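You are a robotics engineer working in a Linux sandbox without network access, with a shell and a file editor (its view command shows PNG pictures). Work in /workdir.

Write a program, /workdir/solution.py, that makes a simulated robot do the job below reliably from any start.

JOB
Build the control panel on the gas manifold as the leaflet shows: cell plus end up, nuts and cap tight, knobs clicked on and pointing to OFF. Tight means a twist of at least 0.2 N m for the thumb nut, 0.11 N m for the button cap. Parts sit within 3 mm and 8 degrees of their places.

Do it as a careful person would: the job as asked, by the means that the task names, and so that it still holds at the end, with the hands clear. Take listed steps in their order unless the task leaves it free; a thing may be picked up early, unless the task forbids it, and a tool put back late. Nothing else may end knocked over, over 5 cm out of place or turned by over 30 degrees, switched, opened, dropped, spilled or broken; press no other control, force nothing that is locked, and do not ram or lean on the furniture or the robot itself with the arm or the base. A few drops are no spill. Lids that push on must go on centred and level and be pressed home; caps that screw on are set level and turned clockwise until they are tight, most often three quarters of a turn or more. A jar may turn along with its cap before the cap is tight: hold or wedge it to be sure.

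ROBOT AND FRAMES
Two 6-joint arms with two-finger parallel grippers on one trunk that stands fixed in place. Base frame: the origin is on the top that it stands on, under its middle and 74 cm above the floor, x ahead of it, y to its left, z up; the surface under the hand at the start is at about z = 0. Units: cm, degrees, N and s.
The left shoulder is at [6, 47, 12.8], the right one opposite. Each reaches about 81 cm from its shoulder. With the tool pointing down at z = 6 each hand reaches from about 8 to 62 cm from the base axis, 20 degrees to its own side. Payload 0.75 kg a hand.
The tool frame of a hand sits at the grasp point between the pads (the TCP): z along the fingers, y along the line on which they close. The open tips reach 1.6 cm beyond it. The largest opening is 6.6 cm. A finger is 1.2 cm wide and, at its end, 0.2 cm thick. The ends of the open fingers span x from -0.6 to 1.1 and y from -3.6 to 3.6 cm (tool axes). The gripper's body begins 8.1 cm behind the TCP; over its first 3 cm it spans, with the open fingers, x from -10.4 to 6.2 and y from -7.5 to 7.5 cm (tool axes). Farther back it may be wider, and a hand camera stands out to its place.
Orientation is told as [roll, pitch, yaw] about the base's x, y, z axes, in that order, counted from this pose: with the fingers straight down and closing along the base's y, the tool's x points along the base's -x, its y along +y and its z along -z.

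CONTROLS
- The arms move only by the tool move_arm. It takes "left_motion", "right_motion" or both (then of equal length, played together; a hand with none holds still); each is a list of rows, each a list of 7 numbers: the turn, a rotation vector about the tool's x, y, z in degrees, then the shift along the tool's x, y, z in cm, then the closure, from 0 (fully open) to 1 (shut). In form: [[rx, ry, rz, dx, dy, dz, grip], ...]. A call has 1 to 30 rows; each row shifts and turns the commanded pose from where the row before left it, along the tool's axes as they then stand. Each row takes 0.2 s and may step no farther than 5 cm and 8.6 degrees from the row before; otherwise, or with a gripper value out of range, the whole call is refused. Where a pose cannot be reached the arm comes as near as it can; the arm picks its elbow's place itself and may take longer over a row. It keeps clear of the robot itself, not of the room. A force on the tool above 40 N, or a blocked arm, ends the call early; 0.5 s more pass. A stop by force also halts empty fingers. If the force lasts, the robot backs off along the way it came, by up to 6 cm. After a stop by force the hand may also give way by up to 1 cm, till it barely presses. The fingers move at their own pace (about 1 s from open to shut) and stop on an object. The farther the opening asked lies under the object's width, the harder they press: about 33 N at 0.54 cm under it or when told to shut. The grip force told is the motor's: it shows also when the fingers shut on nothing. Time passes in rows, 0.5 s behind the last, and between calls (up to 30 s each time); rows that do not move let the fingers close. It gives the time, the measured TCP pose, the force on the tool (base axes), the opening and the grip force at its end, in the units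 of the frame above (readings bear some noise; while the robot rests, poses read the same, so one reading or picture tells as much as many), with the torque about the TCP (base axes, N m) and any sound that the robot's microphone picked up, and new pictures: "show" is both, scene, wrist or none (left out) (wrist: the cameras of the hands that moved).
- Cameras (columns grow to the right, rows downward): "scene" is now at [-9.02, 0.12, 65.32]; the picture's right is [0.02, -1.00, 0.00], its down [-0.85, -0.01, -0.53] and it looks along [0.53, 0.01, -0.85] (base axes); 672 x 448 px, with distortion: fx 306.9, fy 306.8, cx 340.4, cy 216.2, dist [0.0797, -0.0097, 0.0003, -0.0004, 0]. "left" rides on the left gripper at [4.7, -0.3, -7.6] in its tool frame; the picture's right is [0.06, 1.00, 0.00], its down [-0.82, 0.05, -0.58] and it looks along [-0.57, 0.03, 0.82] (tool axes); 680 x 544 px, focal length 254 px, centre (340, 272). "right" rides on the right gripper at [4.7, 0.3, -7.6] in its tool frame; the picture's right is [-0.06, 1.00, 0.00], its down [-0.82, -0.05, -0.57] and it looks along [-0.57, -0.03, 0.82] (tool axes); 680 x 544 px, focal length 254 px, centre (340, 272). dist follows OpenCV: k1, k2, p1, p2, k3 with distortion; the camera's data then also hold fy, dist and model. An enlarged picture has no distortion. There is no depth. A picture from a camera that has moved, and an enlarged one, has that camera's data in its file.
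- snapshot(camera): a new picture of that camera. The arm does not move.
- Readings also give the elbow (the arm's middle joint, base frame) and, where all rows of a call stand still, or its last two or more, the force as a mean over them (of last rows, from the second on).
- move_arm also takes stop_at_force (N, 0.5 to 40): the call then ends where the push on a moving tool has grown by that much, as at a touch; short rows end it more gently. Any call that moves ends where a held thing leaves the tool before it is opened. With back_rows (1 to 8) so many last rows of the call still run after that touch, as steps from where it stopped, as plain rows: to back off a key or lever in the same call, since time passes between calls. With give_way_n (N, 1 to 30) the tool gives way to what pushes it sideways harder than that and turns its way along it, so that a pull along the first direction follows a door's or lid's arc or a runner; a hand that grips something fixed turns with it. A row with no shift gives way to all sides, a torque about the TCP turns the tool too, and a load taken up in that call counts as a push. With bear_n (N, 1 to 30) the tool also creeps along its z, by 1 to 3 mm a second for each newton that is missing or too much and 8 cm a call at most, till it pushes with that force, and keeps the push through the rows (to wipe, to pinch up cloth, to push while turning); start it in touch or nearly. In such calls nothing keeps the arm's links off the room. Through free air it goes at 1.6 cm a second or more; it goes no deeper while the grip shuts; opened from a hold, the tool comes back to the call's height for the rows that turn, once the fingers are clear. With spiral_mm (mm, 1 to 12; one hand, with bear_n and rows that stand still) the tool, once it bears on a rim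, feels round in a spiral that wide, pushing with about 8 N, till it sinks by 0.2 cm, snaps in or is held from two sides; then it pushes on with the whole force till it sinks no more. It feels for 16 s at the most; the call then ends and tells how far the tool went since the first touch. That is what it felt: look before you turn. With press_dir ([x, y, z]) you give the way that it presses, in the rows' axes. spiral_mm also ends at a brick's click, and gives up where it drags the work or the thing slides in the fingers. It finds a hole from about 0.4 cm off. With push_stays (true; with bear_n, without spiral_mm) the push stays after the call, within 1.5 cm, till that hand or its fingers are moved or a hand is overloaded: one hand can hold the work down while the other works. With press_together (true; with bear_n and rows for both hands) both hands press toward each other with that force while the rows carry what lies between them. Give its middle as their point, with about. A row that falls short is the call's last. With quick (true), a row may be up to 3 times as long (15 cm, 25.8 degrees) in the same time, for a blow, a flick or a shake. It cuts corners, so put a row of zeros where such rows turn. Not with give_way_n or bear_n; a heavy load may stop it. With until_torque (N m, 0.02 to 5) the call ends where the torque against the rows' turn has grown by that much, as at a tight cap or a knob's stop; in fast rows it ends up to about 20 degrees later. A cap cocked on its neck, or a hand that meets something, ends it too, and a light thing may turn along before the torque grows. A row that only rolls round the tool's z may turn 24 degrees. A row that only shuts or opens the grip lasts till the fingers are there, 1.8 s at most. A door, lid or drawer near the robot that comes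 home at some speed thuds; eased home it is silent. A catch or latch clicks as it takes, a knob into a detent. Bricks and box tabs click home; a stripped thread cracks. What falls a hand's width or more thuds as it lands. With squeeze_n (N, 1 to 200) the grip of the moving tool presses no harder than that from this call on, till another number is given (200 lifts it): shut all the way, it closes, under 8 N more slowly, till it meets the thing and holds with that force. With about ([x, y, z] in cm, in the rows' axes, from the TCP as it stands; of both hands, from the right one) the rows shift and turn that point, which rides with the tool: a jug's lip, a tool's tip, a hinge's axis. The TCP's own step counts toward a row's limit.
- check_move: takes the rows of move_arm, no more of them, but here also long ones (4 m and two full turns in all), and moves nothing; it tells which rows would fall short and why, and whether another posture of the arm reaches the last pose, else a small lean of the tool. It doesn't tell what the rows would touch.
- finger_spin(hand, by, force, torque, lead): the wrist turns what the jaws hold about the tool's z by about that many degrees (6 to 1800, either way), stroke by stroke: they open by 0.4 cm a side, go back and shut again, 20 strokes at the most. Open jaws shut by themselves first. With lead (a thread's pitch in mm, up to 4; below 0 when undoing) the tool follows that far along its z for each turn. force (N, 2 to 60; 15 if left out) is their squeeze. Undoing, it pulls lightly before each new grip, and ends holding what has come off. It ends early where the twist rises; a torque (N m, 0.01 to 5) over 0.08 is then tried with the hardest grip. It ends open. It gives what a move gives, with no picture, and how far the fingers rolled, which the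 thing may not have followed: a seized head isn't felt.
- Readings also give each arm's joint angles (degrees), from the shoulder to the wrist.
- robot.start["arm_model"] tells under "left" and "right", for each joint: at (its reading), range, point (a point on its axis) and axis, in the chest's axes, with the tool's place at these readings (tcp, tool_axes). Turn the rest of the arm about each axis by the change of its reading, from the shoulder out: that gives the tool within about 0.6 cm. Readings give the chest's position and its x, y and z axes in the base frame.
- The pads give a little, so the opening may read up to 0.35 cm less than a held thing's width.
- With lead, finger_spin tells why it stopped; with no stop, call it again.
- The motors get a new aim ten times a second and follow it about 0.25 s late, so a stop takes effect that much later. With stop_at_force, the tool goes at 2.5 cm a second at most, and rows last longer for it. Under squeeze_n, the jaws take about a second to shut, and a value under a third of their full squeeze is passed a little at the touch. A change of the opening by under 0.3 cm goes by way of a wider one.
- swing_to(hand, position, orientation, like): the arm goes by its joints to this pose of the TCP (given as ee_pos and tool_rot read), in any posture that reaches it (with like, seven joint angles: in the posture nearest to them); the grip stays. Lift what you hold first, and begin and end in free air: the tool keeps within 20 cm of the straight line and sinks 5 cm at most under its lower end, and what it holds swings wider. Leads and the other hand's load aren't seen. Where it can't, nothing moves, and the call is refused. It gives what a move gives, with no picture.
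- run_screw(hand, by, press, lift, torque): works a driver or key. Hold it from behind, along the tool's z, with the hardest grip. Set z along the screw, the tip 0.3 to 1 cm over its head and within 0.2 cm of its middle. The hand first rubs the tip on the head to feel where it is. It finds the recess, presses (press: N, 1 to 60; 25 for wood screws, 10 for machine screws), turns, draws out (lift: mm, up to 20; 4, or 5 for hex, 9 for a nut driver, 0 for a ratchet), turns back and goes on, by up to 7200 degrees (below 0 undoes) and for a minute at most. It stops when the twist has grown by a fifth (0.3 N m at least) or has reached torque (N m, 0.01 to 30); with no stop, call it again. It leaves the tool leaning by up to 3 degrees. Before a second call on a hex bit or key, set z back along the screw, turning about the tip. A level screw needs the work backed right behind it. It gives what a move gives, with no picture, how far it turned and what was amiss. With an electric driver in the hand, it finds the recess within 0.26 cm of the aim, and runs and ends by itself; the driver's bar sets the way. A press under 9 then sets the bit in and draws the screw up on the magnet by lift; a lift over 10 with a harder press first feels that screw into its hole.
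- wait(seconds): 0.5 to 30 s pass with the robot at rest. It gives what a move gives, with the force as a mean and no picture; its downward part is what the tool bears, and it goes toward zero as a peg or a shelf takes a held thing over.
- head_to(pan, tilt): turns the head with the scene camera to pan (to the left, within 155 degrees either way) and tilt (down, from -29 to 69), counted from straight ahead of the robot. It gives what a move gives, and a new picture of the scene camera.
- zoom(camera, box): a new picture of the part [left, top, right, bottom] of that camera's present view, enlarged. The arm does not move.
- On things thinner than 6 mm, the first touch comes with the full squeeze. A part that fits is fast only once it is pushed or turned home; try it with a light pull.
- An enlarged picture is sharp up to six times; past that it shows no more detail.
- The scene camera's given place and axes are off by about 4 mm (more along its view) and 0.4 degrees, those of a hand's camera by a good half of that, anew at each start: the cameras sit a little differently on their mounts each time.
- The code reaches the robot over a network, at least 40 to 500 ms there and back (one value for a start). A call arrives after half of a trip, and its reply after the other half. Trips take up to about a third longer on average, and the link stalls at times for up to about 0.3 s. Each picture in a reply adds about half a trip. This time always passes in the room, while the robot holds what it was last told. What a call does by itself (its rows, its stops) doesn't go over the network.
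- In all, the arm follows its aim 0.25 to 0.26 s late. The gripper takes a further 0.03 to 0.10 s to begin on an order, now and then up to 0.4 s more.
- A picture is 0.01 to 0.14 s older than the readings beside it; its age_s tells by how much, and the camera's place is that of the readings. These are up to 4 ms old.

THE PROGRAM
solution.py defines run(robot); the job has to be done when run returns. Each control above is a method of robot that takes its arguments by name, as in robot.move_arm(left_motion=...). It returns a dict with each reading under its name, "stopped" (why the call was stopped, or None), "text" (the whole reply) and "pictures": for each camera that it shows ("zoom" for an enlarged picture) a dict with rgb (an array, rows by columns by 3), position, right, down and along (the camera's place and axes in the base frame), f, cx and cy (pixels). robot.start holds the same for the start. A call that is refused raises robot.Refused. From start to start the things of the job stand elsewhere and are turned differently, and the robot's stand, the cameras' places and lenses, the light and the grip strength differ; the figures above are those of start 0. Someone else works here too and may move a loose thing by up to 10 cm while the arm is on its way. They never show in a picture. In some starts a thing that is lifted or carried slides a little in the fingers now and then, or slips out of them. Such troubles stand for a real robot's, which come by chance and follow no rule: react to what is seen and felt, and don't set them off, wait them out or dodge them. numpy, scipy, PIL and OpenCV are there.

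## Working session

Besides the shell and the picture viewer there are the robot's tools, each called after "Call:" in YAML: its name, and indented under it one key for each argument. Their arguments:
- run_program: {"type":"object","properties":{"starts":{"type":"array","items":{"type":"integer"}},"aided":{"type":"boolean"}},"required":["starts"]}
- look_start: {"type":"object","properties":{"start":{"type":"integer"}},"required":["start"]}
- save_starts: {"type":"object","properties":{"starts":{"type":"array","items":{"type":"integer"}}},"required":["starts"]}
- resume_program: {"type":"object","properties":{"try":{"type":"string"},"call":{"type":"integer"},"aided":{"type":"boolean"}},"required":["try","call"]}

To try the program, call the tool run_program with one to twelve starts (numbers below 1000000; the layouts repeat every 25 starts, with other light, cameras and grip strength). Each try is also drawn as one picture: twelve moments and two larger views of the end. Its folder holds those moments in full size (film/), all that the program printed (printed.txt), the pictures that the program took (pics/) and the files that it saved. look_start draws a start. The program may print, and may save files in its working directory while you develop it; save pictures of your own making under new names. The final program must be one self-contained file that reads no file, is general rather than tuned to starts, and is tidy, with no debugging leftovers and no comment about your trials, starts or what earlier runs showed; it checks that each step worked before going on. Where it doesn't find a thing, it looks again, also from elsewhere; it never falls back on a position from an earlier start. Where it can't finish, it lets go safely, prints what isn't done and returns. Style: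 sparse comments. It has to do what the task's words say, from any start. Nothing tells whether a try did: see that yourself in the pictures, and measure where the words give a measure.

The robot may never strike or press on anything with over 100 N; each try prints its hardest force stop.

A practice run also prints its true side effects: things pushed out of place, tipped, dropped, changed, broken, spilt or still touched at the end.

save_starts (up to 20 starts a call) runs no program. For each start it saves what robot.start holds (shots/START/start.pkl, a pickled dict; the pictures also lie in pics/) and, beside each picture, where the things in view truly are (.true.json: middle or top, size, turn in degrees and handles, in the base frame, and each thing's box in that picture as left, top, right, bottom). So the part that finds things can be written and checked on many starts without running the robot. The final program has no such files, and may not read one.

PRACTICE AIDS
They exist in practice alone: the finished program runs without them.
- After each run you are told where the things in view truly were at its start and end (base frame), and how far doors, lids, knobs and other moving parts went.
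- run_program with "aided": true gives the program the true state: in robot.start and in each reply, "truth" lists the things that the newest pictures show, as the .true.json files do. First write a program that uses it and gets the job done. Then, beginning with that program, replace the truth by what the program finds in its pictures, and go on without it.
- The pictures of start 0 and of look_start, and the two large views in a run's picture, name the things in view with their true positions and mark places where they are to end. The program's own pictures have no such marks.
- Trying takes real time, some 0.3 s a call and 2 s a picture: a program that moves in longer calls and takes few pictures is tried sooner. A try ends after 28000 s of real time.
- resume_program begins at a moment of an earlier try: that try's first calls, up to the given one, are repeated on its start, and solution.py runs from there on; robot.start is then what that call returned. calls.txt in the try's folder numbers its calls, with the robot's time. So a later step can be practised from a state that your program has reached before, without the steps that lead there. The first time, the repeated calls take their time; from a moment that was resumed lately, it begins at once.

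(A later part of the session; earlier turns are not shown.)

```bash
cd /workdir/dev; cat t3.py; ls ../runs/020_start6/pics | head -60 | tr '\n' ' '; sed -n 28,50p ../runs/020_start6/calls.txt | tr '\n' ';'; grep -h -o "('fascia[^)]*)" ../runs/020_start*/log.txt | tr '\n' ' '
```

```text
from t2 import *
def scene(D):
    whole=View(D['scene']); tiles=[View(t) for t in D['tiles']]; mat=mat_colour(D['scene'])
    for v in [whole]+tiles: v.mat=mat
    t=time.time(); f=find_fixed(whole,MANIFOLD,flat_pose(36,0),(11,10,9)); M=f.T; furn=[(MANIFOLD,M),(STAND,np.eye(4))]
    for sh,T,sp in((LEAFLET,flat_pose(15.5,5),(5,6,9)),(CARTON,flat_pose(25.5,-43),(6,8,12)),(BOARD,flat_pose(-8.3,-30.7),(4,4,6)),(BLOCK,flat_pose(9,-28),(4,4,6))):
        f=find_fixed(whole,sh,M@T,sp); furn.append((sh,f.T)); pass
    fa=find_fascia(whole,tiles); print('fascia',fa.T[:2,3],round(heading(fa.T[:,0])),round(fa.score,2),time.time()-t)
    [v.add_cover(furn+[(FASCIA.shape,fa.T)]) for v in tiles]; th=find_parts(tiles,[VALVE,NUT,RING,KNOB,CELL,CAP]); print(time.time()-t)
    return whole,tiles,furn,fa,th
if __name__=='__main__':
  ims=[]
  for st in(2,5,13):
    D=pickle.load(open(f'../runs/011_start{st}/D.pkl','rb')); whole,tiles,furn,fa,th=scene(D); tr=things_of(st)
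    for x in th:
        o=min(tr,key=lambda o:norm(o.middle-x.middle)); d=gap(x.T,o.T)
        print('%s %.1f'%(x.kind.name[-4:],x.score),*(() if o.kind is x.kind and norm(d[:2])<2.5 else ('??',x.middle.round())),end='|')
    print()
    for v in tiles: v.cover=[]
    if st!=13: ims+=[draw(tiles[k],furn[:1]+furn[2:]+[(x.kind.shape,x.T) for x in th+[fa]],step=.25) for k in(0,1)]

000_left.json 000_left.png 000_right.json 000_right.png 000_scene.json 000_scene.png 006_scene.json 006_scene.png 007_scene.json 007_scene.png 008_zoom.json 008_zoom.png 011_zoom.json 011_zoom.png 013_zoom.json 013_zoom.png 016_zoom.json 016_zoom.png 018_zoom.json 018_zoom.png 021_zoom.json 021_zoom.png 023_zoom.json 023_zoom.png 026_zoom.json 026_zoom.png 027_zoom.json 027_zoom.png 033_zoom.json 033_zoom.png 035_zoom.json 035_zoom.png 038_zoom.json 038_zoom.png 040_zoom.json 040_zoom.png 043_zoom.json 043_zoom.png 045_zoom.json 045_zoom.png 048_zoom.json 048_zoom.png 052_zoom.json 052_zoom.png 053_zoom.json 053_zoom.png 054_zoom.json 054_zoom.png 055_zoom.json 055_zoom.png 056_scene.json 056_scene.png 057_zoom.json 057_zoom.png 059_zoom.json 059_zoom.png 060_zoom.json 060_zoom.png 061_zoom.json 061_zoom.png 28 62.2 s zoom;29 67.3 s move_arm;30 67.5 s zoom;31 71.5 s move_arm;32 71.7 s zoom;33 75.3 s move_arm;34 75.5 s zoom;35 79.5 s move_arm;36 79.8 s zoom;37 83.9 s move_arm;38 84.1 s zoom;39 92.0 s move_arm;40 93.5 s move_arm;41 93.7 s zoom;42 94.0 s zoom;43 94.3 s zoom;44 94.6 s zoom;45 94.9 s snapshot;46 114.3 s zoom;47 114.6 s zoom;48 114.9 s zoom;49 115.3 s zoom;50 119.4 s move_arm;('fascia', 14, -3, 0.9) ('fascia', 11, 14, 0.8) ('fascia', 23, 2, 0.8) ('fascia', 23, 2, 0.8) ('fascia', 23, 6, 0.9) ('fascia', 18, 5, 0.9) ('fascia', 17, -7, 0.9) ('fascia', 18, 3, 1.0) ('fascia', 20, -6, 0.9) ('fascia',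 17, -1, 0.8) ('fascia', 27, 0, 0.9) ('fascia', 27, 1, 0.9) ('fascia', 15, -6, 0.9) ('fascia', 15, -6, 0.9) 
```

```bash
cd /workdir/dev; wc -l p*.py dbg.py; cat mk.sh; cat p1_geom.py p2_shapes.py p3_parts.py
```

```text
   91 p1_geom.py
  207 p2_shapes.py
  113 p3_parts.py
  216 p4_fit.py
   57 p5_kin.py
  271 p6_arm.py
   55 p70_calib.py
  165 p71_find.py
  149 p8_plan.py
  350 p90_bench.py
  259 p95_job.py
   63 dbg.py
 1996 total
#!/bin/sh
# usage: mk.sh extra files...
cd /workdir/dev; cat p[0-9]*.py "$@" > ../solution.py; python3 -m py_compile ../solution.py; date
"""Builds the burner panel: valves, fascia, thumb nuts, dial rings, knobs, cell and button cap.

Lengths are in cm, angles in degrees, poses are 4 x 4 matrices.
"""
import copy
import functools
import itertools

import cv2
import numpy as np
from scipy import ndimage
from scipy.optimize import least_squares
from scipy.spatial import ConvexHull
from scipy.spatial.transform import Rotation

# ---------------------------------------------------------------- geometry

X, Y, Z = np.eye(3)
DOWN = np.diag([-1.0, 1.0, -1.0])
inv = np.linalg.inv
norm = np.linalg.norm


def unit(v):
    return v / np.maximum(norm(v, axis=-1, keepdims=True), 1e-9)


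def wrap(angle):
    return (angle + 180) % 360 - 180


def turn(vector):
    return Rotation.from_rotvec(vector, degrees=True).as_matrix()


def turn_of(R):
    return Rotation.from_matrix(R[:3, :3]).as_rotvec(degrees=True)


def pose(p=(0, 0, 0), R=None):
    T = np.eye(4)
    T[:3, 3] = p
    if R is not None:
        T[:3, :3] = R
    return T


def flat_pose(x, y, z=0.0, yaw=0.0):
    return pose((x, y, z), turn(yaw * Z))


def shifted(T, d):
    return pose(d) @ T


def nudged(T, v):
    """T shifted by v[:3] and turned about its own origin by v[3:], both in the outer axes."""
    return pose(T[:3, 3] + v[:3], turn(v[3:]) @ T[:3, :3])


def gap(A, B):
    """The nudge that takes B to A."""
    return np.r_[A[:3, 3] - B[:3, 3], turn_of(A[:3, :3] @ B[:3, :3].T)]


def apply(T, P):
    return np.asarray(P, float) @ T[:3, :3].T + T[:3, 3]


def apply_each(poses, P):
    return P @ poses[:, :3, :3].transpose(0, 2, 1) + poses[:, None, :3, 3]


def heading(v):
    return float(np.degrees(np.arctan2(v[1], v[0])))


def angle_between(a, b):
    return float(np.degrees(np.arccos(np.clip(unit(a) @ unit(b), -1, 1))))


def swing(a, b):
    """The shortest rotation that takes direction a to b."""
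    return turn(unit(np.cross(a, b)) * angle_between(a, b))


def tool_axes(yaw, lean=0.0):
    """Fingers down, camera looking along yaw; lean swings the fingertips forward."""
    return turn(yaw * Z) @ turn(-lean * Y) @ DOWN


# ---------------------------------------------------------------- shapes

def line(a, b, step):
    a, b = np.asarray(a, float), np.asarray(b, float)
    n = max(2, int(norm(b - a) / step))
    return a + np.outer((np.arange(n) + 0.5) / n, b - a), np.tile(unit(b - a), (n, 1))


def circle(centre, r, step):
    a = np.linspace(0, 2 * np.pi, max(12, int(2 * np.pi * r / step)), endpoint=False)
    return (np.asarray(centre, float) + r * np.c_[np.cos(a), np.sin(a), 0 * a],
            np.c_[-np.sin(a), np.cos(a), 0 * a])


def blocks(planes, P, eye):
    """Which sight lines from P to the eye pass through the convex body N x <= b."""
    N, b = planes
    start, rate = P @ N.T - b, (eye - P) @ N.T
    t = -start / np.where(np.abs(rate) < 1e-9, 1e-9, rate)
    enter = np.where(rate < 0, t, 0).max(1)
    leave = np.where(rate >= 0, t, 1).min(1)
    return leave > enter + 1e-6


class Prism:
    """An upright convex prism; its edges may be rounded."""

    def __init__(self, outline, z0, z1, bevel=0.0, foot=False):
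        V = np.c_[np.asarray(outline, float), np.zeros(len(outline))]
        side = unit(np.cross(np.roll(V, -1, 0) - V, Z))
        self.planes = np.r_[side, [Z, -Z]], np.r_[(side * V).sum(1), z1, -z0] - 0.02 - 0.45 * bevel
        self.bounds = V.min(0) + z0 * Z, V.max(0) + z1 * Z
        before = np.roll(side, 1, 0)
        V = V - bevel * (side + before) / (1 + (side * before).sum(1, keepdims=True))
        low, high = V + (z0 + bevel) * Z, V + (z1 - bevel) * Z
        self.bevel, self.grazing, self.rims = bevel, 0 if foot else 0.2, []
        for i in range(len(V)):
            j = (i + 1) % len(V)
            self.rims += [(high[i], high[j], Z, side[i]), (low[i], high[i], before[i], side[i])]
            if foot:
                self.rims.append((low[i], low[j], -Z, side[i]))

    def edges(self, eye, step):
        for a, b, n1, n2 in self.rims:
            sight = unit(eye - (a + b) / 2)
            f1, f2 = sight @ n1, sight @ n2
            if max(f1, f2) < 0 or norm(b - a) < step:
                continue
            if min(f1, f2) <= self.grazing:
                out = unit(np.cross(b - a, sight))
                out = self.bevel * out * np.sign(out @ (n1 + n2))
                yield (*line(a + out, b + out, step), 1.0)
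            elif min(f1, f2) > 0.2:
                out = self.bevel * unit(n1 + n2)
                yield (*line(a + out, b + out, step), 0.3 if self.bevel else 0.7)

    def hides(self, P, eye):
        return blocks(self.planes, P, eye)


def box(x0, x1, y0, y1, z0, z1, **options):
    return Prism([(x0, y0), (x1, y0), (x1, y1), (x0, y1)], z0, z1, **options)


class Lathe:
    """A convex turned body from (radius, height) pairs; a bore makes it a cup open at the top."""

    def __init__(self, profile, bore=None, foot=True, rim=True, creases=0.4, flat=-np.inf):
        self.profile, self.bore, self.foot, self.rim, self.creases, self.flat = profile, bore, foot, rim, creases, flat
        r = max(profile)[0]
        self.bounds = (-r, -r, profile[0][1]), (r, r, profile[-1][1])
        a = np.linspace(0, 2 * np.pi, 16, endpoint=False)
        N, b = [[Z, -Z]], [[profile[-1][1] - 0.02, -profile[0][1] - 0.02]]
        for (r0, z0), (r1, z1) in zip(profile, profile[1:]):
            slope = (r1 - r0) / (z1 - z0)
            N.append(np.c_[np.cos(a), np.sin(a), np.full(16, -slope)])
            b.append(np.full(16, 0.98 * r0 - 0.02 - slope * z0))
        self.planes = np.concatenate(N), np.concatenate(b)

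    def edges(self, e, step):
        found = []
        slopes = [(r1 - r0) / (z1 - z0) for (r0, z0), (r1, z1) in zip(self.profile, self.profile[1:])]
        for i, (r, z) in enumerate(self.profile):
            if i == 0 and not self.foot:
                continue
            P, T = circle((0, 0, z), r, step)
            sight, radial = e - P, P * (1, 1, 0) / r
            below = -sight[:, 2] if i == 0 else (sight * (radial - slopes[i - 1] * Z)).sum(1)
            above = sight[:, 2] if i == len(slopes) else (sight * (radial - slopes[i] * Z)).sum(1)
            rim, crease = below * above <= 0, (below > 0) & (above > 0)
            found += [(P[rim], T[rim], 1.0), (P[crease], T[crease], self.creases)]
        for (r0, z0), (r1, z1), slope in zip(self.profile, self.profile[1:], slopes):
            c = (r0 + slope * (e[2] - z0)) / max(np.hypot(e[0], e[1]), 1e-6)
            if abs(c) < 1 and z1 - z0 > step:
                for a in np.arctan2(e[1], e[0]) + np.arccos(c) * np.array([1, -1]):
                    d = np.array([np.cos(a), np.sin(a), 0])
                    found.append((*line(r0 * d + z0 * Z, r1 * d + z1 * Z, step), 1.0))
        if self.bore and self.rim and e[2] > self.profile[-1][1]:
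            found.append((*circle((0, 0, self.profile[-1][1]), self.bore, step), 0.8))
        return [(P[P[:, 0] > self.flat], T[P[:, 0] > self.flat], w) for P, T, w in found if w]

    def hides(self, P, e):
        hidden = blocks(self.planes, P, e)
        top = self.profile[-1][1]
        if self.bore and e[2] > top:
            through = P + (e - P) * ((top - P[:, 2]) / (e[2] - P[:, 2] + 1e-9))[:, None]
            hidden &= np.maximum(norm(through[:, :2], axis=1), norm(P[:, :2], axis=1)) > self.bore
        return hidden


class Hull:
    """The convex body around some corners; it hides things but shows no edges."""

    def __init__(self, corners):
        self.corners = np.array(corners, float)
        faces = np.unique(ConvexHull(self.corners).equations.round(6), axis=0)
        self.planes = faces[:, :3], -faces[:, 3]
        self.bounds = self.corners.min(0), self.corners.max(0)

    def edges(self, eye, step):
        return ()

    def hides(self, P, eye):
        return blocks(self.planes, P, eye)


class Mark:
    """A hole's rim or a painted outline on a face that looks up (or down)."""

    planes = None

    def __init__(self, centre, radius=None, outline=None, facing=1, weight=1.0):
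        self.centre, self.radius, self.outline = np.asarray(centre, float), radius, outline
        self.facing, self.weight = facing, weight

    def edges(self, eye, step):
        if unit(eye - self.centre)[2] * self.facing < 0.15:
            return
        if self.radius:
            yield (*circle(self.centre, self.radius, step / 2), self.weight)
        else:
            V = self.centre + np.c_[self.outline, np.zeros(len(self.outline))]
            for a, b in zip(V, np.roll(V, -1, 0)):
                yield (*line(a, b, step / 2), self.weight)


class Wire:
    """A straight edge."""

    planes = None

    def __init__(self, a, b, weight=1.0):
        self.ends, self.weight = (a, b), weight

    def edges(self, eye, step):
        yield (*line(*self.ends, step), self.weight)


class Shape:
    """Bodies and other shapes, each alone or as a pair with its pose."""

    def __init__(self, *items):
        self.members, self.clouds = [], {}
        for item in items:
            item, T = item if isinstance(item, tuple) else (item, np.eye(4))
            inner = item.members if isinstance(item, Shape) else [(item, np.eye(4), None)]
            self.members += [(body, T @ U, inv(T @ U)) for body, U, _ in inner]
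        self.solids = [member for member in self.members if member[0].planes]
        self.centres = np.array([apply(T, np.mean(body.bounds, 0)) for body, T, _ in self.solids]).reshape(-1, 3)
        self.radii = np.array([norm(np.subtract(*body.bounds)) / 2 for body, _, _ in self.solids])

    def hides(self, P, eye):
        hidden = np.zeros(len(P), bool)
        arms = self.centres - eye
        near = (arms ** 2).sum(1)[:, None] - (arms @ unit(P - eye).T) ** 2 < self.radii[:, None] ** 2
        for (body, _, back), some in zip(self.solids, near):
            if some.any():
                hidden[some] |= body.hides(apply(back, P[some]), apply(back, eye))
        return hidden

    def edges(self, eye, step):
        """Points, tangents and weights of the edges seen from the eye."""
        found = [(apply(T, P), D @ T[:3, :3].T, np.full(len(P), w)) for body, T, back in self.members
                 for P, D, w in body.edges(apply(back, eye), step)]
        P, D, w = (np.concatenate(column) for column in zip(*found))
        seen = ~self.hides(P, eye)
        return P[seen], D[seen], w[seen]

    def skins(self, step):
        """For each body, points on its surface about a step apart."""
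        if step not in self.clouds:
            self.clouds[step] = [apply(T, skin(body, step)) for body, T, _ in self.solids]
        return self.clouds[step]

    def cloud(self, step):
        return np.concatenate(self.skins(step))


@functools.cache
def skin(body, step):
    axes = [np.linspace(a, b, int((b - a) / step) + 2) for a, b in zip(*body.bounds)]
    P = np.stack(np.meshgrid(*axes), -1).reshape(-1, 3)
    outside = P @ body.planes[0].T - body.planes[1]
    depth, face = outside.max(1), outside.argmax(1)
    return (P - (depth - 0.02)[:, None] * body.planes[0][face])[np.abs(depth) < 0.6 * step]


# ---------------------------------------------------------------- the parts
# The manifold's frame lies on the mat under its middle, x to the rear (OFF), y to the gas inlet.

SEATS = (13.6, 6.8, 0.0, -6.8)
STUDS = (18.65, -18.65)
TUBE = -13.33
PLATE_TOP, RAIL_TOP, POST_TOP, TUBE_TOP, STUD_TOP = 0.8, 2.96, 5.18, 6.52, 6.76


def manifold_shape():
    bodies = [box(-3.32, 3.32, -20.68, 20.68, 0, PLATE_TOP, bevel=0.1),
              box(-1.2, 1.2, -9.15, 16.0, PLATE_TOP, RAIL_TOP, bevel=0.06, foot=True),
              (Lathe([(1.075, 2.18), (1.075, TUBE_TOP)], bore=0.75, foot=False), flat_pose(0, TUBE)),
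              (Lathe([(1.27, PLATE_TOP), (1.27, 2.18)]), flat_pose(0, TUBE))]
    for y in SEATS:
        bodies += [Mark((0, y, RAIL_TOP), 0.48),
                   box(-1.68, -1.37, y - 0.98, y + 0.98, PLATE_TOP, 4.15, bevel=0.05, foot=True),
                   box(1.62, 2.26, y + 0.61, y + 0.95, PLATE_TOP, 4.3, bevel=0.05),
                   box(1.62, 2.26, y - 0.95, y - 0.61, PLATE_TOP, 4.3, bevel=0.05)]
    a = np.radians(np.arange(6) * 60)
    for y in STUDS:
        bodies += [Prism(np.c_[0.8 * np.cos(a), y + 0.8 * np.sin(a)], PLATE_TOP, POST_TOP, foot=True),
                   (Lathe([(0.29, POST_TOP), (0.29, STUD_TOP - 0.12), (0.2, STUD_TOP)], foot=False), flat_pose(0, y))]
    return Shape(*bodies)


MANIFOLD = manifold_shape()
FASCIA_TOP = 5.38
LEAFLET = Shape((box(0, 0.3, -21.2, 21.2, 0, 30, foot=True), pose(R=turn(30 * Y))))
CARTON = Shape(box(0, 10, -11, 11, 0, 12.2, foot=True))
BOARD = Shape(box(-6.5, 6.5, -6, 6, 0, 1.6), *[Mark((x, y, 1.6), 0.48) for x in (-3.6, 3.6) for y in (-3.25, 3.25)])
BLOCK = Shape(box(-2, 2, -2, 2, 0, 2.2, foot=True), Mark((0, 0, 2.2), 0.75))
STAND = Shape((Lathe([(5.6, 0), (5.6, 3)]), np.eye(4)), (Lathe([(3.0, 0), (3.0, 42)]), pose(R=turn(-6 * Y))),
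              *[(Lathe(profile), flat_pose(6, y)) for y in (47, -47) for profile in ([(11.5, 0), (11.5, 2)], [(8, 0), (7.5, 15)])])


class Grip:
    """A way to hold a part: the point between the pads, their line (None: any across z), the width, the tips' depth.

    A makeshift grip serves only to move the part on the table.
    """

    def __init__(self, centre, axis, width, depth, makeshift=False):
        self.centre, self.axis, self.width, self.depth, self.makeshift = centre, axis, width, depth, makeshift


class Kind:
    """A kind of part, upright on its frame's origin, with x along its nozzle or pointer."""

    def __init__(self, name, colour, body, trim, size, grips, rests, turns=False, ribs=0.0):
        self.name, self.colour, self.grips, self.turns, self.ribs = name, colour, grips, turns, ribs
        self.body, self.trim, self.shape = body, trim, Shape(body, trim)
        self.radius, self.height = size
        self.middle = self.height / 2 * Z
        self.rests = [np.eye(4)] + [self.laid(turn(vector)) for vector in rests]

    def laid(self, R):
        """The pose in which the part, turned by R, touches the table under its middle."""
        return pose(-R @ self.middle * (1, 1, 0) - Z * (self.shape.cloud(0.1) @ R[2]).min(), R)


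VALVE_BRASS = Shape(box(-1.185, 1.185, -1.185, 1.185, 0.86, 3.03, bevel=0.15, foot=True),
                    Lathe([(0.32, 0), (0.445, 0.15), (0.445, 0.86)]), Lathe([(0.745, 3.03), (0.745, 3.67), (0.57, 3.85)]),
                    (Lathe([(0.49, 1.2), (0.49, 2.28), (0.27, 2.56)]), pose(1.9 * Z, turn(90 * Y))))
VALVE = Kind('valve', 'brass', VALVE_BRASS, Shape(Lathe([(0.39, 3.85), (0.39, 5.17)], foot=False, flat=-0.2)), (2.6, 5.2),
             [Grip(2.0 * Z, Y, 2.4, 0.45), Grip(0.7 * X + 1.9 * Z, X, 3.8, 0.6), Grip(2.6 * Z, Z, 5.2, 0.45, True),
              Grip(4.5 * Z, None, 0.7, 0.45, True), Grip(0.3 * Z, None, 0.9, 0.45, True)],
             [-90 * Y, 90 * X, -90 * X], turns=True)
CHANNEL = Shape(box(-3, 3, -20.4, 20.4, 1.65, 1.8),
                *[Hull(list(itertools.product((2.85 * s, 2.98 * s), (-20.38, 20.38), (0.02, 1.7)))) for s in (1, -1)],
                *[Wire((3 * s, -20.4, 0), (3 * s, 20.4, 0), 0.4) for s in (1, -1)])
FASCIA = Kind('fascia', 'steel', CHANNEL,
              Shape(Mark((0, TUBE, 1.8), 1.16), *[Mark((0, y, 1.8), 0.82 if y in SEATS else 0.35) for y in SEATS + STUDS]),
              (20.6, 1.8), [Grip(y * Y + Z, X, 6.0, 0.4) for y in (0, -2, 2, -4, 4)], [], turns=True)
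NUT = Kind('thumb nut', 'blue', Shape(Lathe([(1.27, 0.5), (1.27, 1.66)]), Lathe([(0.76, 0), (0.76, 0.5)])),
           Shape(Mark((0, 0, 1.66), 0.327), Mark((0, 0, 0), 0.327, facing=-1)), (1.3, 1.7),
           [Grip(1.1 * Z, None, 2.5, 0.7), Grip(1.1 * Z, None, 2.5, 0.0, True), Grip(0.83 * Z, Z, 1.66, 0.3, True)],
           [180 * Y, 90 * Y], ribs=0.05)
RING = Kind('dial ring', 'steel',
            Shape(Lathe([(2.4, 0), (2.4, 0.24)], bore=2.3, rim=False), Lathe([(2.354, 0.24), (2.354, 1.18)], bore=2.055, foot=False)),
            Shape(Mark((0, 0, 0.2), 0.835), Mark((0, 0, 0), 0.835, facing=-1)), (2.4, 1.2),
            [Grip(0.65 * Z, None, 4.8, 0.3), Grip(0.6 * Z, None, 4.8, 0.0, True)], [180 * Y, 90 * Y])
KNOB = Kind('knob', 'black',
            Shape(Lathe([(1.89, 0), (1.89, 0.51), (1.8, 0.72)], creases=0), Lathe([(1.8, 0.72), (1.717, 2.47), (1.59, 2.6)], foot=False, creases=0)),
            Shape(Mark((0, 0, 2.6), outline=[(0.28, -0.148), (1.6, -0.148), (1.6, 0.148), (0.28, 0.148)])), (1.9, 2.6),
            [Grip(1.8 * Z, None, 3.5, 0.35), Grip(1.3 * Z, Z, 2.6, 0.3, True)], [180 * Y, 94 * Y], turns=True)
CELL = Kind('cell', 'brass', Shape(Lathe([(0.708, 0.28), (0.708, 3.74)], creases=1)),
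            Shape(Lathe([(0.708, 3.74), (0.708, 4.62)], foot=False, creases=1), Lathe([(0.66, 4.62), (0.65, 4.83)], foot=False, creases=1),
                  Lathe([(0.257, 4.83), (0.257, 4.98)]), Hull(list(itertools.product((-0.45, 0.45), (-0.45, 0.45), (0, 0.3))))),
            (0.72, 5.0), [Grip(4.1 * Z, None, 1.42, 0.2), Grip(3.9 * Z, None, 1.42, 0.05), Grip(2.5 * Z, Z, 5.0, 0.3, True)], [90 * Y])
CAP = Kind('button cap', 'red', Shape(Lathe([(1.58, 0), (1.58, 1.9), (1.43, 2.04)])), Shape(Lathe([(0.79, 2.04), (0.79, 2.31)])), (1.6, 2.35),
           [Grip(1.1 * Z, None, 3.15, 0.45), Grip(1.15 * Z, Z, 2.3, 0.3, True)], [180 * Y, 90 * Y], ribs=0.05)


class Thing:
    """A part and its pose; it is `studied` if that was found from several sides."""

    def __init__(self, kind, T, score=0.0, studied=False):
        self.kind, self.T, self.score, self.studied = kind, T, score, studied

    @property
    def middle(self):
        return apply(self.T, self.kind.middle)

    @property
    def floor(self):
        return apply(self.T, self.kind.shape.cloud(0.2))[:, 2].min()

    @property
    def upright(self):
        return bool(self.T[2, 2] > 0.85)
```

```bash
cd /workdir/dev; cat p5_kin.py p6_arm.py
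```

```text
# ---------------------------------------------------------------- kinematics
# Joints: waist, shoulder, elbow, forearm roll, wrist pitch, wrist roll.

SHOULDER_Y = {'left': 47.0, 'right': -47.0}
UPPER_ARM, FOREARM, HAND = 30.594, 30.0, 19.97
JOINT_AXES = (Z, Y, Y, Z, Y, Z)
LINKS = (0, UPPER_ARM, 0, FOREARM, 0, HAND)
LOWER = np.array([-170, -80, 7, -100, 14, -168])
UPPER = np.array([170, 79, 160, 100, 123, 168])


def shoulder(side):
    return np.array([6.0, SHOULDER_Y[side], 12.8])


def joint_frames(side, q):
    """The frame after each joint, then the tool's."""
    frames, T = [], pose(shoulder(side))
    for axis, c, s, length in zip(JOINT_AXES, np.cos(np.radians(q)), np.sin(np.radians(q)), LINKS):
        R = [[c, -s, 0], [s, c, 0], [0, 0, 1]] if axis[2] else [[c, 0, s], [0, 1, 0], [-s, 0, c]]
        frames.append(T @ pose(R=R))
        T = frames[-1] @ pose(length * Z)
    return frames + [T]


def forward(side, q):
    return joint_frames(side, q)[-1]


def inverse(side, T):
    """Joint angles, elbow up, for one pose or many; the elbow reads zero where a pose is out of reach."""
    w = T[..., :3, 3] - HAND * T[..., :3, 2] - shoulder(side)
    d = norm(w, axis=-1)
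    bend = np.pi - np.arccos(np.clip((UPPER_ARM ** 2 + FOREARM ** 2 - d * d) / (2 * UPPER_ARM * FOREARM), -1, 1))
    lift = np.arccos(w[..., 2] / d) - np.arctan2(FOREARM * np.sin(bend), UPPER_ARM + FOREARM * np.cos(bend))
    waist = np.arctan2(w[..., 1], w[..., 0])
    cw, sw, cp, sp = np.cos(waist), np.sin(waist), np.cos(lift + bend), np.sin(lift + bend)
    rows = [cw * cp, sw * cp, -sp, -sw, cw, 0 * d, cw * sp, sw * sp, cp]
    W = np.stack(rows, -1).reshape(T[..., :3, :3].shape) @ T[..., :3, :3]
    angles = [waist, lift, bend, np.arctan2(W[..., 1, 2], W[..., 0, 2]),
              np.arccos(np.clip(W[..., 2, 2], -1, 1)), np.arctan2(W[..., 2, 1], -W[..., 2, 0])]
    return np.degrees(np.stack(angles, -1))


def jacobian(side, q):
    """The tool's shift (cm) and turn (radians) for a radian at each joint."""
    frames = joint_frames(side, q)
    axes = np.array([F[:3, :3] @ a for F, a in zip(frames, JOINT_AXES)])
    arms = frames[-1][:3, 3] - np.array([F[:3, 3] for F in frames[:-1]])
    return np.c_[np.cross(axes, arms), axes].T


def read_pose(reply, side):
    R = Rotation.from_euler('xyz', reply[side + '_tool_rot'], degrees=True).as_matrix() @ DOWN
    return pose(reply[side + '_ee_pos'], R)


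# ---------------------------------------------------------------- an arm

OPEN = 6.6
WRIST, ALL_JOINTS = [3, 4, 5], [0, 1, 2, 3, 4, 5]


FINGER_LEVELS = ((1.6, -0.23, 0.75, 0.0, 0.22), (-2.9, -1.88, 1.7, 0.44, 2.1), (-5.2, -3.1, 2.6, 0.6, 2.7),
                 (-6.6, -3.3, 2.7, 0.7, 2.8))
PALM = Shape(box(-6.0, 4.0, -7.5, 7.5, -14, -8.1), box(-11.0, -5.0, -3.0, 3.0, -16, -8.1),
             box(2.5, 6.4, -1.7, 1.7, -11, -6.9), box(-4.5, 4.5, -4.5, 4.5, -24, -14))


@functools.cache
def fingers(width, margin=0.0):
    """Both fingers in the tool's frame, from their height, x span and y span at some levels."""
    return Shape(*[Hull([(x, s * (width / 2 + y), z + margin) for z, x0, x1, y0, y1 in levels
                         for x in (x0 - margin, x1 + margin) for y in (y0 - margin, y1 + margin)])
                   for s in (1, -1) for levels in zip(FINGER_LEVELS, FINGER_LEVELS[1:])])


def finger_outlines(width):
    ends = (((0.65, -0.013, 1.59), (-0.13, -0.013, 1.59)), ((-0.3, 0.007, 1.39), (-1.3, 0.284, -1.41)),
            ((0.783, 0.267, 1.44), (1.078, 0.885, -0.01)))
    return Shape(*[Wire(*(np.array(pair) + width / 2 * Y) * (1, s, 1)) for pair in ends for s in (1, -1)])


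class Trouble(Exception):
    """A step did not go as planned."""


class Arm:
    """Moves a hand in true poses, making up for the joints' offsets and friction."""

    def __init__(self, robot, side):
        self.robot, self.side = robot, side
        self.offsets = np.zeros(6)
        self.given_mount = inv(read_pose(robot.start, side)) @ camera_of(robot.start['pictures'][side])
        self.mount = self.given_mount
        self.lead = {1: np.array([0.13, 0.5, 0.15, 0.13, 0.13, 0.13]),
                     -1: np.array([-0.13, -1.4, -0.55, -0.13, -0.2, -0.13])}
        self.closure, self.load, self.grasp, self.heard = 0.0, None, None, []
        self.first = robot.start['pictures'][side]
        self.mat = mat_colour(self.first)
        self.take(robot.start)
        self.lose_aim()

    def take(self, reply):
        self.reply = reply
        self.q = inverse(self.side, read_pose(reply, self.side))
        self.width = reply[self.side + '_grip_width']
        self.force = np.array(reply[self.side + '_force'])
        self.twist = -read_pose(reply, self.side)[:3, 2] @ reply[self.side + '_torque']
        if reply.get('heard'):
            self.heard.append(reply['heard'])
        return reply

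    def lose_aim(self):
        self.aim, self.way, self.aim_known = self.q.copy(), np.zeros(6), False

    @property
    def tool(self):
        return forward(self.side, self.q + self.offsets)

    @property
    def clicked(self):
        return any('snap' in str(sound) or 'click' in str(sound) for sound in self.heard)

    def holds(self, grasp):
        return abs(self.width + 0.12 - grasp.width) < 0.35

    def joints_for(self, T):
        return inverse(self.side, T) - self.offsets

    def reaches(self, T, margin=0.0):
        q = self.joints_for(T)
        return bool((q > LOWER + margin).all() and (q < UPPER - margin).all())

    def rows_between(self, start, end):
        step = inv(forward(self.side, start)) @ forward(self.side, end)
        if norm(step[:3, 3]) < 4.7 and norm(turn_of(step)) < 8.3:
            return [[*map(float, turn_of(step)), *map(float, step[:3, 3]), self.closure]]
        return self.rows_between(start, (start + end) / 2) + self.rows_between((start + end) / 2, end)

    def play(self, rows, aim, **options):
        """Plays rows that lead to a joint aim. Returns why they ended early, or None."""
        for i in range(0, len(rows), 30):
            reply = self.take(self.robot.move_arm(**{self.side + '_motion': rows[i:i + 30]}, **options))
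            short = [key for key in reply if 'out of reach' in key or 'short' in key]
            if reply['stopped'] or short:
                self.lose_aim()
                reason = reply['stopped'] or short[0]
                self.aim_known = 'now the measured' in reason
                self.load = None if 'left the tool' in reason else self.load
                return reason
        self.aim = aim.copy()
        return None

    def send(self, aims, **options):
        aims = list(np.clip(aims, LOWER - 2, UPPER + 2))
        rows = [row for start, end in zip([self.aim] + aims, aims) for row in self.rows_between(start, end)]
        return self.play(rows, aims[-1], **options)

    def roll(self, angle, pace, **options):
        """Turns the wrist alone, by about `pace` degrees a row."""
        n = int(abs(angle) / pace) + 1
        self.way[5] = np.sign(angle)
        return self.play([[0, 0, float(angle / n), 0, 0, 0, self.closure]] * n, self.aim + angle * np.eye(6)[5], **options)

    def set_aim(self):
        """Restores the knowledge of the commanded pose; the hand must be in free air."""
        T = forward(self.side, self.q + (self.lead[1] + self.lead[-1]) / 2)
        angles = Rotation.from_matrix(T[:3, :3] @ DOWN).as_euler('xyz', degrees=True)
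        self.take(self.robot.swing_to(hand=self.side, position=T[:3, 3].tolist(), orientation=angles.tolist(),
                                      like=list(self.reply[self.side + '_joint angles'])))
        self.aim, self.way, self.aim_known = inverse(self.side, T), np.zeros(6), True

    def follow(self, path, free=True, **options):
        """Leads the joints along a path of angles, each aim ahead of its joint by the friction band."""
        start, aims = self.q.copy(), []
        lead, turned, way = self.aim - self.q, self.q.copy(), self.way.copy()
        for q in path:
            moved = np.abs(q - turned) > 0.08
            now = np.where(moved, np.sign(q - turned), way)
            lead = np.where(now != way, np.where(now > 0, self.lead[1], self.lead[-1]), lead)
            way, turned = now, np.where(moved, q, turned)
            aims.append(q + lead)
        stopped = self.send(aims + aims[-1:], **options)
        if stopped:
            return stopped
        self.way = way
        last = path[-min(len(path), 5)] if len(path) > 5 else start
        for j in np.flatnonzero((self.q - last) * way > 0.6) if free and self.aim_known else ():
            band = self.lead[int(way[j])]
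            band[j] += (0.7 if j == 1 else 0.3) * (self.aim[j] - self.q[j] - band[j])
        return None

    def straight(self, A, B, spacing=0.25):
        """True joint angles along the line from A to B, where it is within reach."""
        start, end = inverse(self.side, A), inverse(self.side, B)
        n = int(max(norm(B[:3, 3] - A[:3, 3]), np.abs(end - start).max() / 5) / spacing) + 2
        s = np.linspace(0, 1, n)[:, None]
        blend = start + s * (end - start)
        poses = np.array([forward(self.side, q) for q in blend])
        poses[:, :3, 3] = A[:3, 3] + s * (B[:3, 3] - A[:3, 3])
        q = inverse(self.side, poses)
        return np.where(((q > LOWER) & (q < UPPER)).all(), q, blend)

    def path(self, goals, speed):
        """Joint angles, a row apart, for straight moves through the goals that ease in and out."""
        rows = []
        for A, B in zip([self.tool, *goals], goals):
            points = self.straight(A, B, 0.6)
            poses = [forward(self.side, q) for q in points]
            steps = np.array([gap(b, a) for a, b in zip(poses, poses[1:])])
            effort = np.r_[0, np.cumsum(np.maximum(norm(steps[:, :3], axis=1) / speed, norm(steps[:, 3:], axis=1) / 38) + 1e-6)]
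            if effort[-1] < 0.01 and B is not goals[-1]:
                continue
            n = int(effort[-1] / 0.2) + 2
            pace = np.minimum(np.minimum(np.arange(n) + 0.7, np.arange(n)[::-1] + 0.45), 1)
            marks = np.cumsum(pace) / pace.sum() * effort[-1]
            rows += list(np.array([np.interp(marks, effort, column) for column in points.T]).T - self.offsets)
        return rows

    def move(self, *goals, speed=18.0, **options):
        stopped = self.follow(self.path(goals, speed), **options)
        if stopped:
            raise Trouble(stopped)

    def raised(self, T, height):
        """T lifted, and drawn in toward the shoulder as far as that takes."""
        T = shifted(T, height * Z)
        w = T[:3, 3] - HAND * T[:3, 2] - shoulder(self.side)
        spare = np.sqrt(max(60.0 ** 2 - w[2] ** 2, 0)) - norm(w[:2])
        return shifted(T, min(spare, 0) * unit(w * (1, 1, 0)))

    def looking_at(self, point, yaw, lean, distance):
        R = tool_axes(yaw, lean)
        return pose(point - distance * R @ turn(-13 * Y) @ Z - R @ self.mount[:3, 3], R)

    def miss(self, goal, point):
        """How far the given point of the tool, and its attitude, are from the goal."""
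        return gap(goal @ pose(point), self.tool @ pose(point))

    def rates(self, point):
        """The nudge of a point of the tool for a degree at each joint."""
        J = jacobian(self.side, self.q + self.offsets)
        return np.r_[np.radians(J[:3] + np.cross(J[3:].T, self.tool[:3, :3] @ point).T), J[3:]]

    def creep(self, shift, steer, point):
        """A short straight step, along with a sideways and spinning correction by the wrist alone."""
        J = self.rates(point)
        change = np.linalg.solve(J, np.r_[shift, 0, 0, 0])
        if norm(steer[:2]) > 0.025 or abs(steer[5]) > 0.1:
            change[WRIST] += np.linalg.solve(J[np.ix_([0, 1, 5], WRIST)], steer[[0, 1, 5]])
        self.step(change)

    def trim(self, goal, point=(0, 0, 0), side=0.08, height=0.2, tilt=1.2, spin=1.0):
        """Closes in on the goal, with as few of the big, sticky joints as will do, and at last with none."""
        limits = np.array([side, side, height, tilt, tilt, spin])
        for attempt in range(6):
            miss = self.miss(goal, point) / limits
            if attempt >= 3:
                miss[2:5] = 0
            if max(norm(miss[:2]), abs(miss[2]), norm(miss[3:5]), abs(miss[5])) < 1:
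                return
            J = self.rates(point) / limits[:, None]
            for joints in (WRIST, [1] + WRIST, [0] + WRIST, [0, 1] + WRIST, [1, 2] + WRIST, ALL_JOINTS):
                step = np.zeros(6)
                step[joints] = np.linalg.lstsq(J[:, joints], miss, rcond=None)[0]
                left = miss - J @ step
                if max(abs(left[2]), norm(left[3:5])) < 0.75 or attempt >= 3:
                    break
            self.step(step)

    def step(self, change, **options):
        """A small change of the joints' angles; joints that are not asked to move keep their aim."""
        way = np.where(np.abs(change) > 0.04, np.sign(change), 0)
        middle = (self.lead[1] + self.lead[-1]) / 2
        fresh = self.q + change + middle + 0.85 * (np.where(way > 0, self.lead[1], self.lead[-1]) - middle)
        aim = np.where(way == 0, self.aim, np.where(way == self.way, self.aim + change, fresh))
        self.way = np.where(way == 0, self.way, way)
        stopped = self.send([(self.aim + aim) / 2, aim], **options)
        if stopped:
            raise Trouble(stopped)

    def relax(self):
        """Takes the spring out of the joints, so that the hand stays put when it lets go."""
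        if self.aim_known:
            self.way = np.zeros(6)
            self.send([self.q + (self.lead[1] + self.lead[-1]) / 2] * 2)

    def feel_for_hole(self, force, width):
        down = self.tool[:3, :3].T @ -Z
        if not self.send([self.aim] * 2, bear_n=force, spiral_mm=width, press_dir=down.tolist()):
            self.lose_aim()

    def set_width(self, width, squeeze=200):
        self.closure = float(np.clip(1 - width / OPEN, 0, 1))
        self.send([self.aim], squeeze_n=squeeze)

    def shoot(self, around=None, size=0.0):
        """A picture from the hand, enlarged to about `size` cm around a point if one is given."""
        if around is None:
            picture = self.robot.snapshot(camera=self.side)['pictures'][self.side]
        else:
            picture = enlarge(self.robot, self.side, self.first, apply(inv(self.tool @ self.mount), around), size)
        view = View(picture)
        view.mat = self.mat
        view.q, view.width = inverse(self.side, view.camera @ inv(self.given_mount)), self.width
        self.place_view(view)
        return view

    def place_view(self, view):
        view.tool = forward(self.side, view.q + self.offsets)
        view.camera = view.tool @ self.mount
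        view.cover = [(fingers(round(view.width, 1), 0.07), view.tool)]
        view.blind[:] = 0
        for body, _, _ in view.cover[0][0].members:
            outline = cv2.convexHull(view.project(apply(view.tool, body.corners)).astype(np.int32))
            cv2.fillConvexPoly(view.blind, outline, 1)


def enlarge(robot, camera, lens, point, height):
    """An enlarged picture about `height` cm high around a point given in the camera's frame."""
    size = np.array(lens['rgb'].shape[1::-1])
    half = size / 2 * np.clip(height / point[2] * lens['f'] / size[1], 1 / 6, 0.95)
    centre = np.clip(point[:2] / point[2] * lens['f'] + (lens['cx'], lens['cy']), half, size - half)
    corners = [int(round(v)) for v in (*(centre - half), *(centre + half))]
    return robot.zoom(camera=camera, box=corners)['pictures']['zoom']
```

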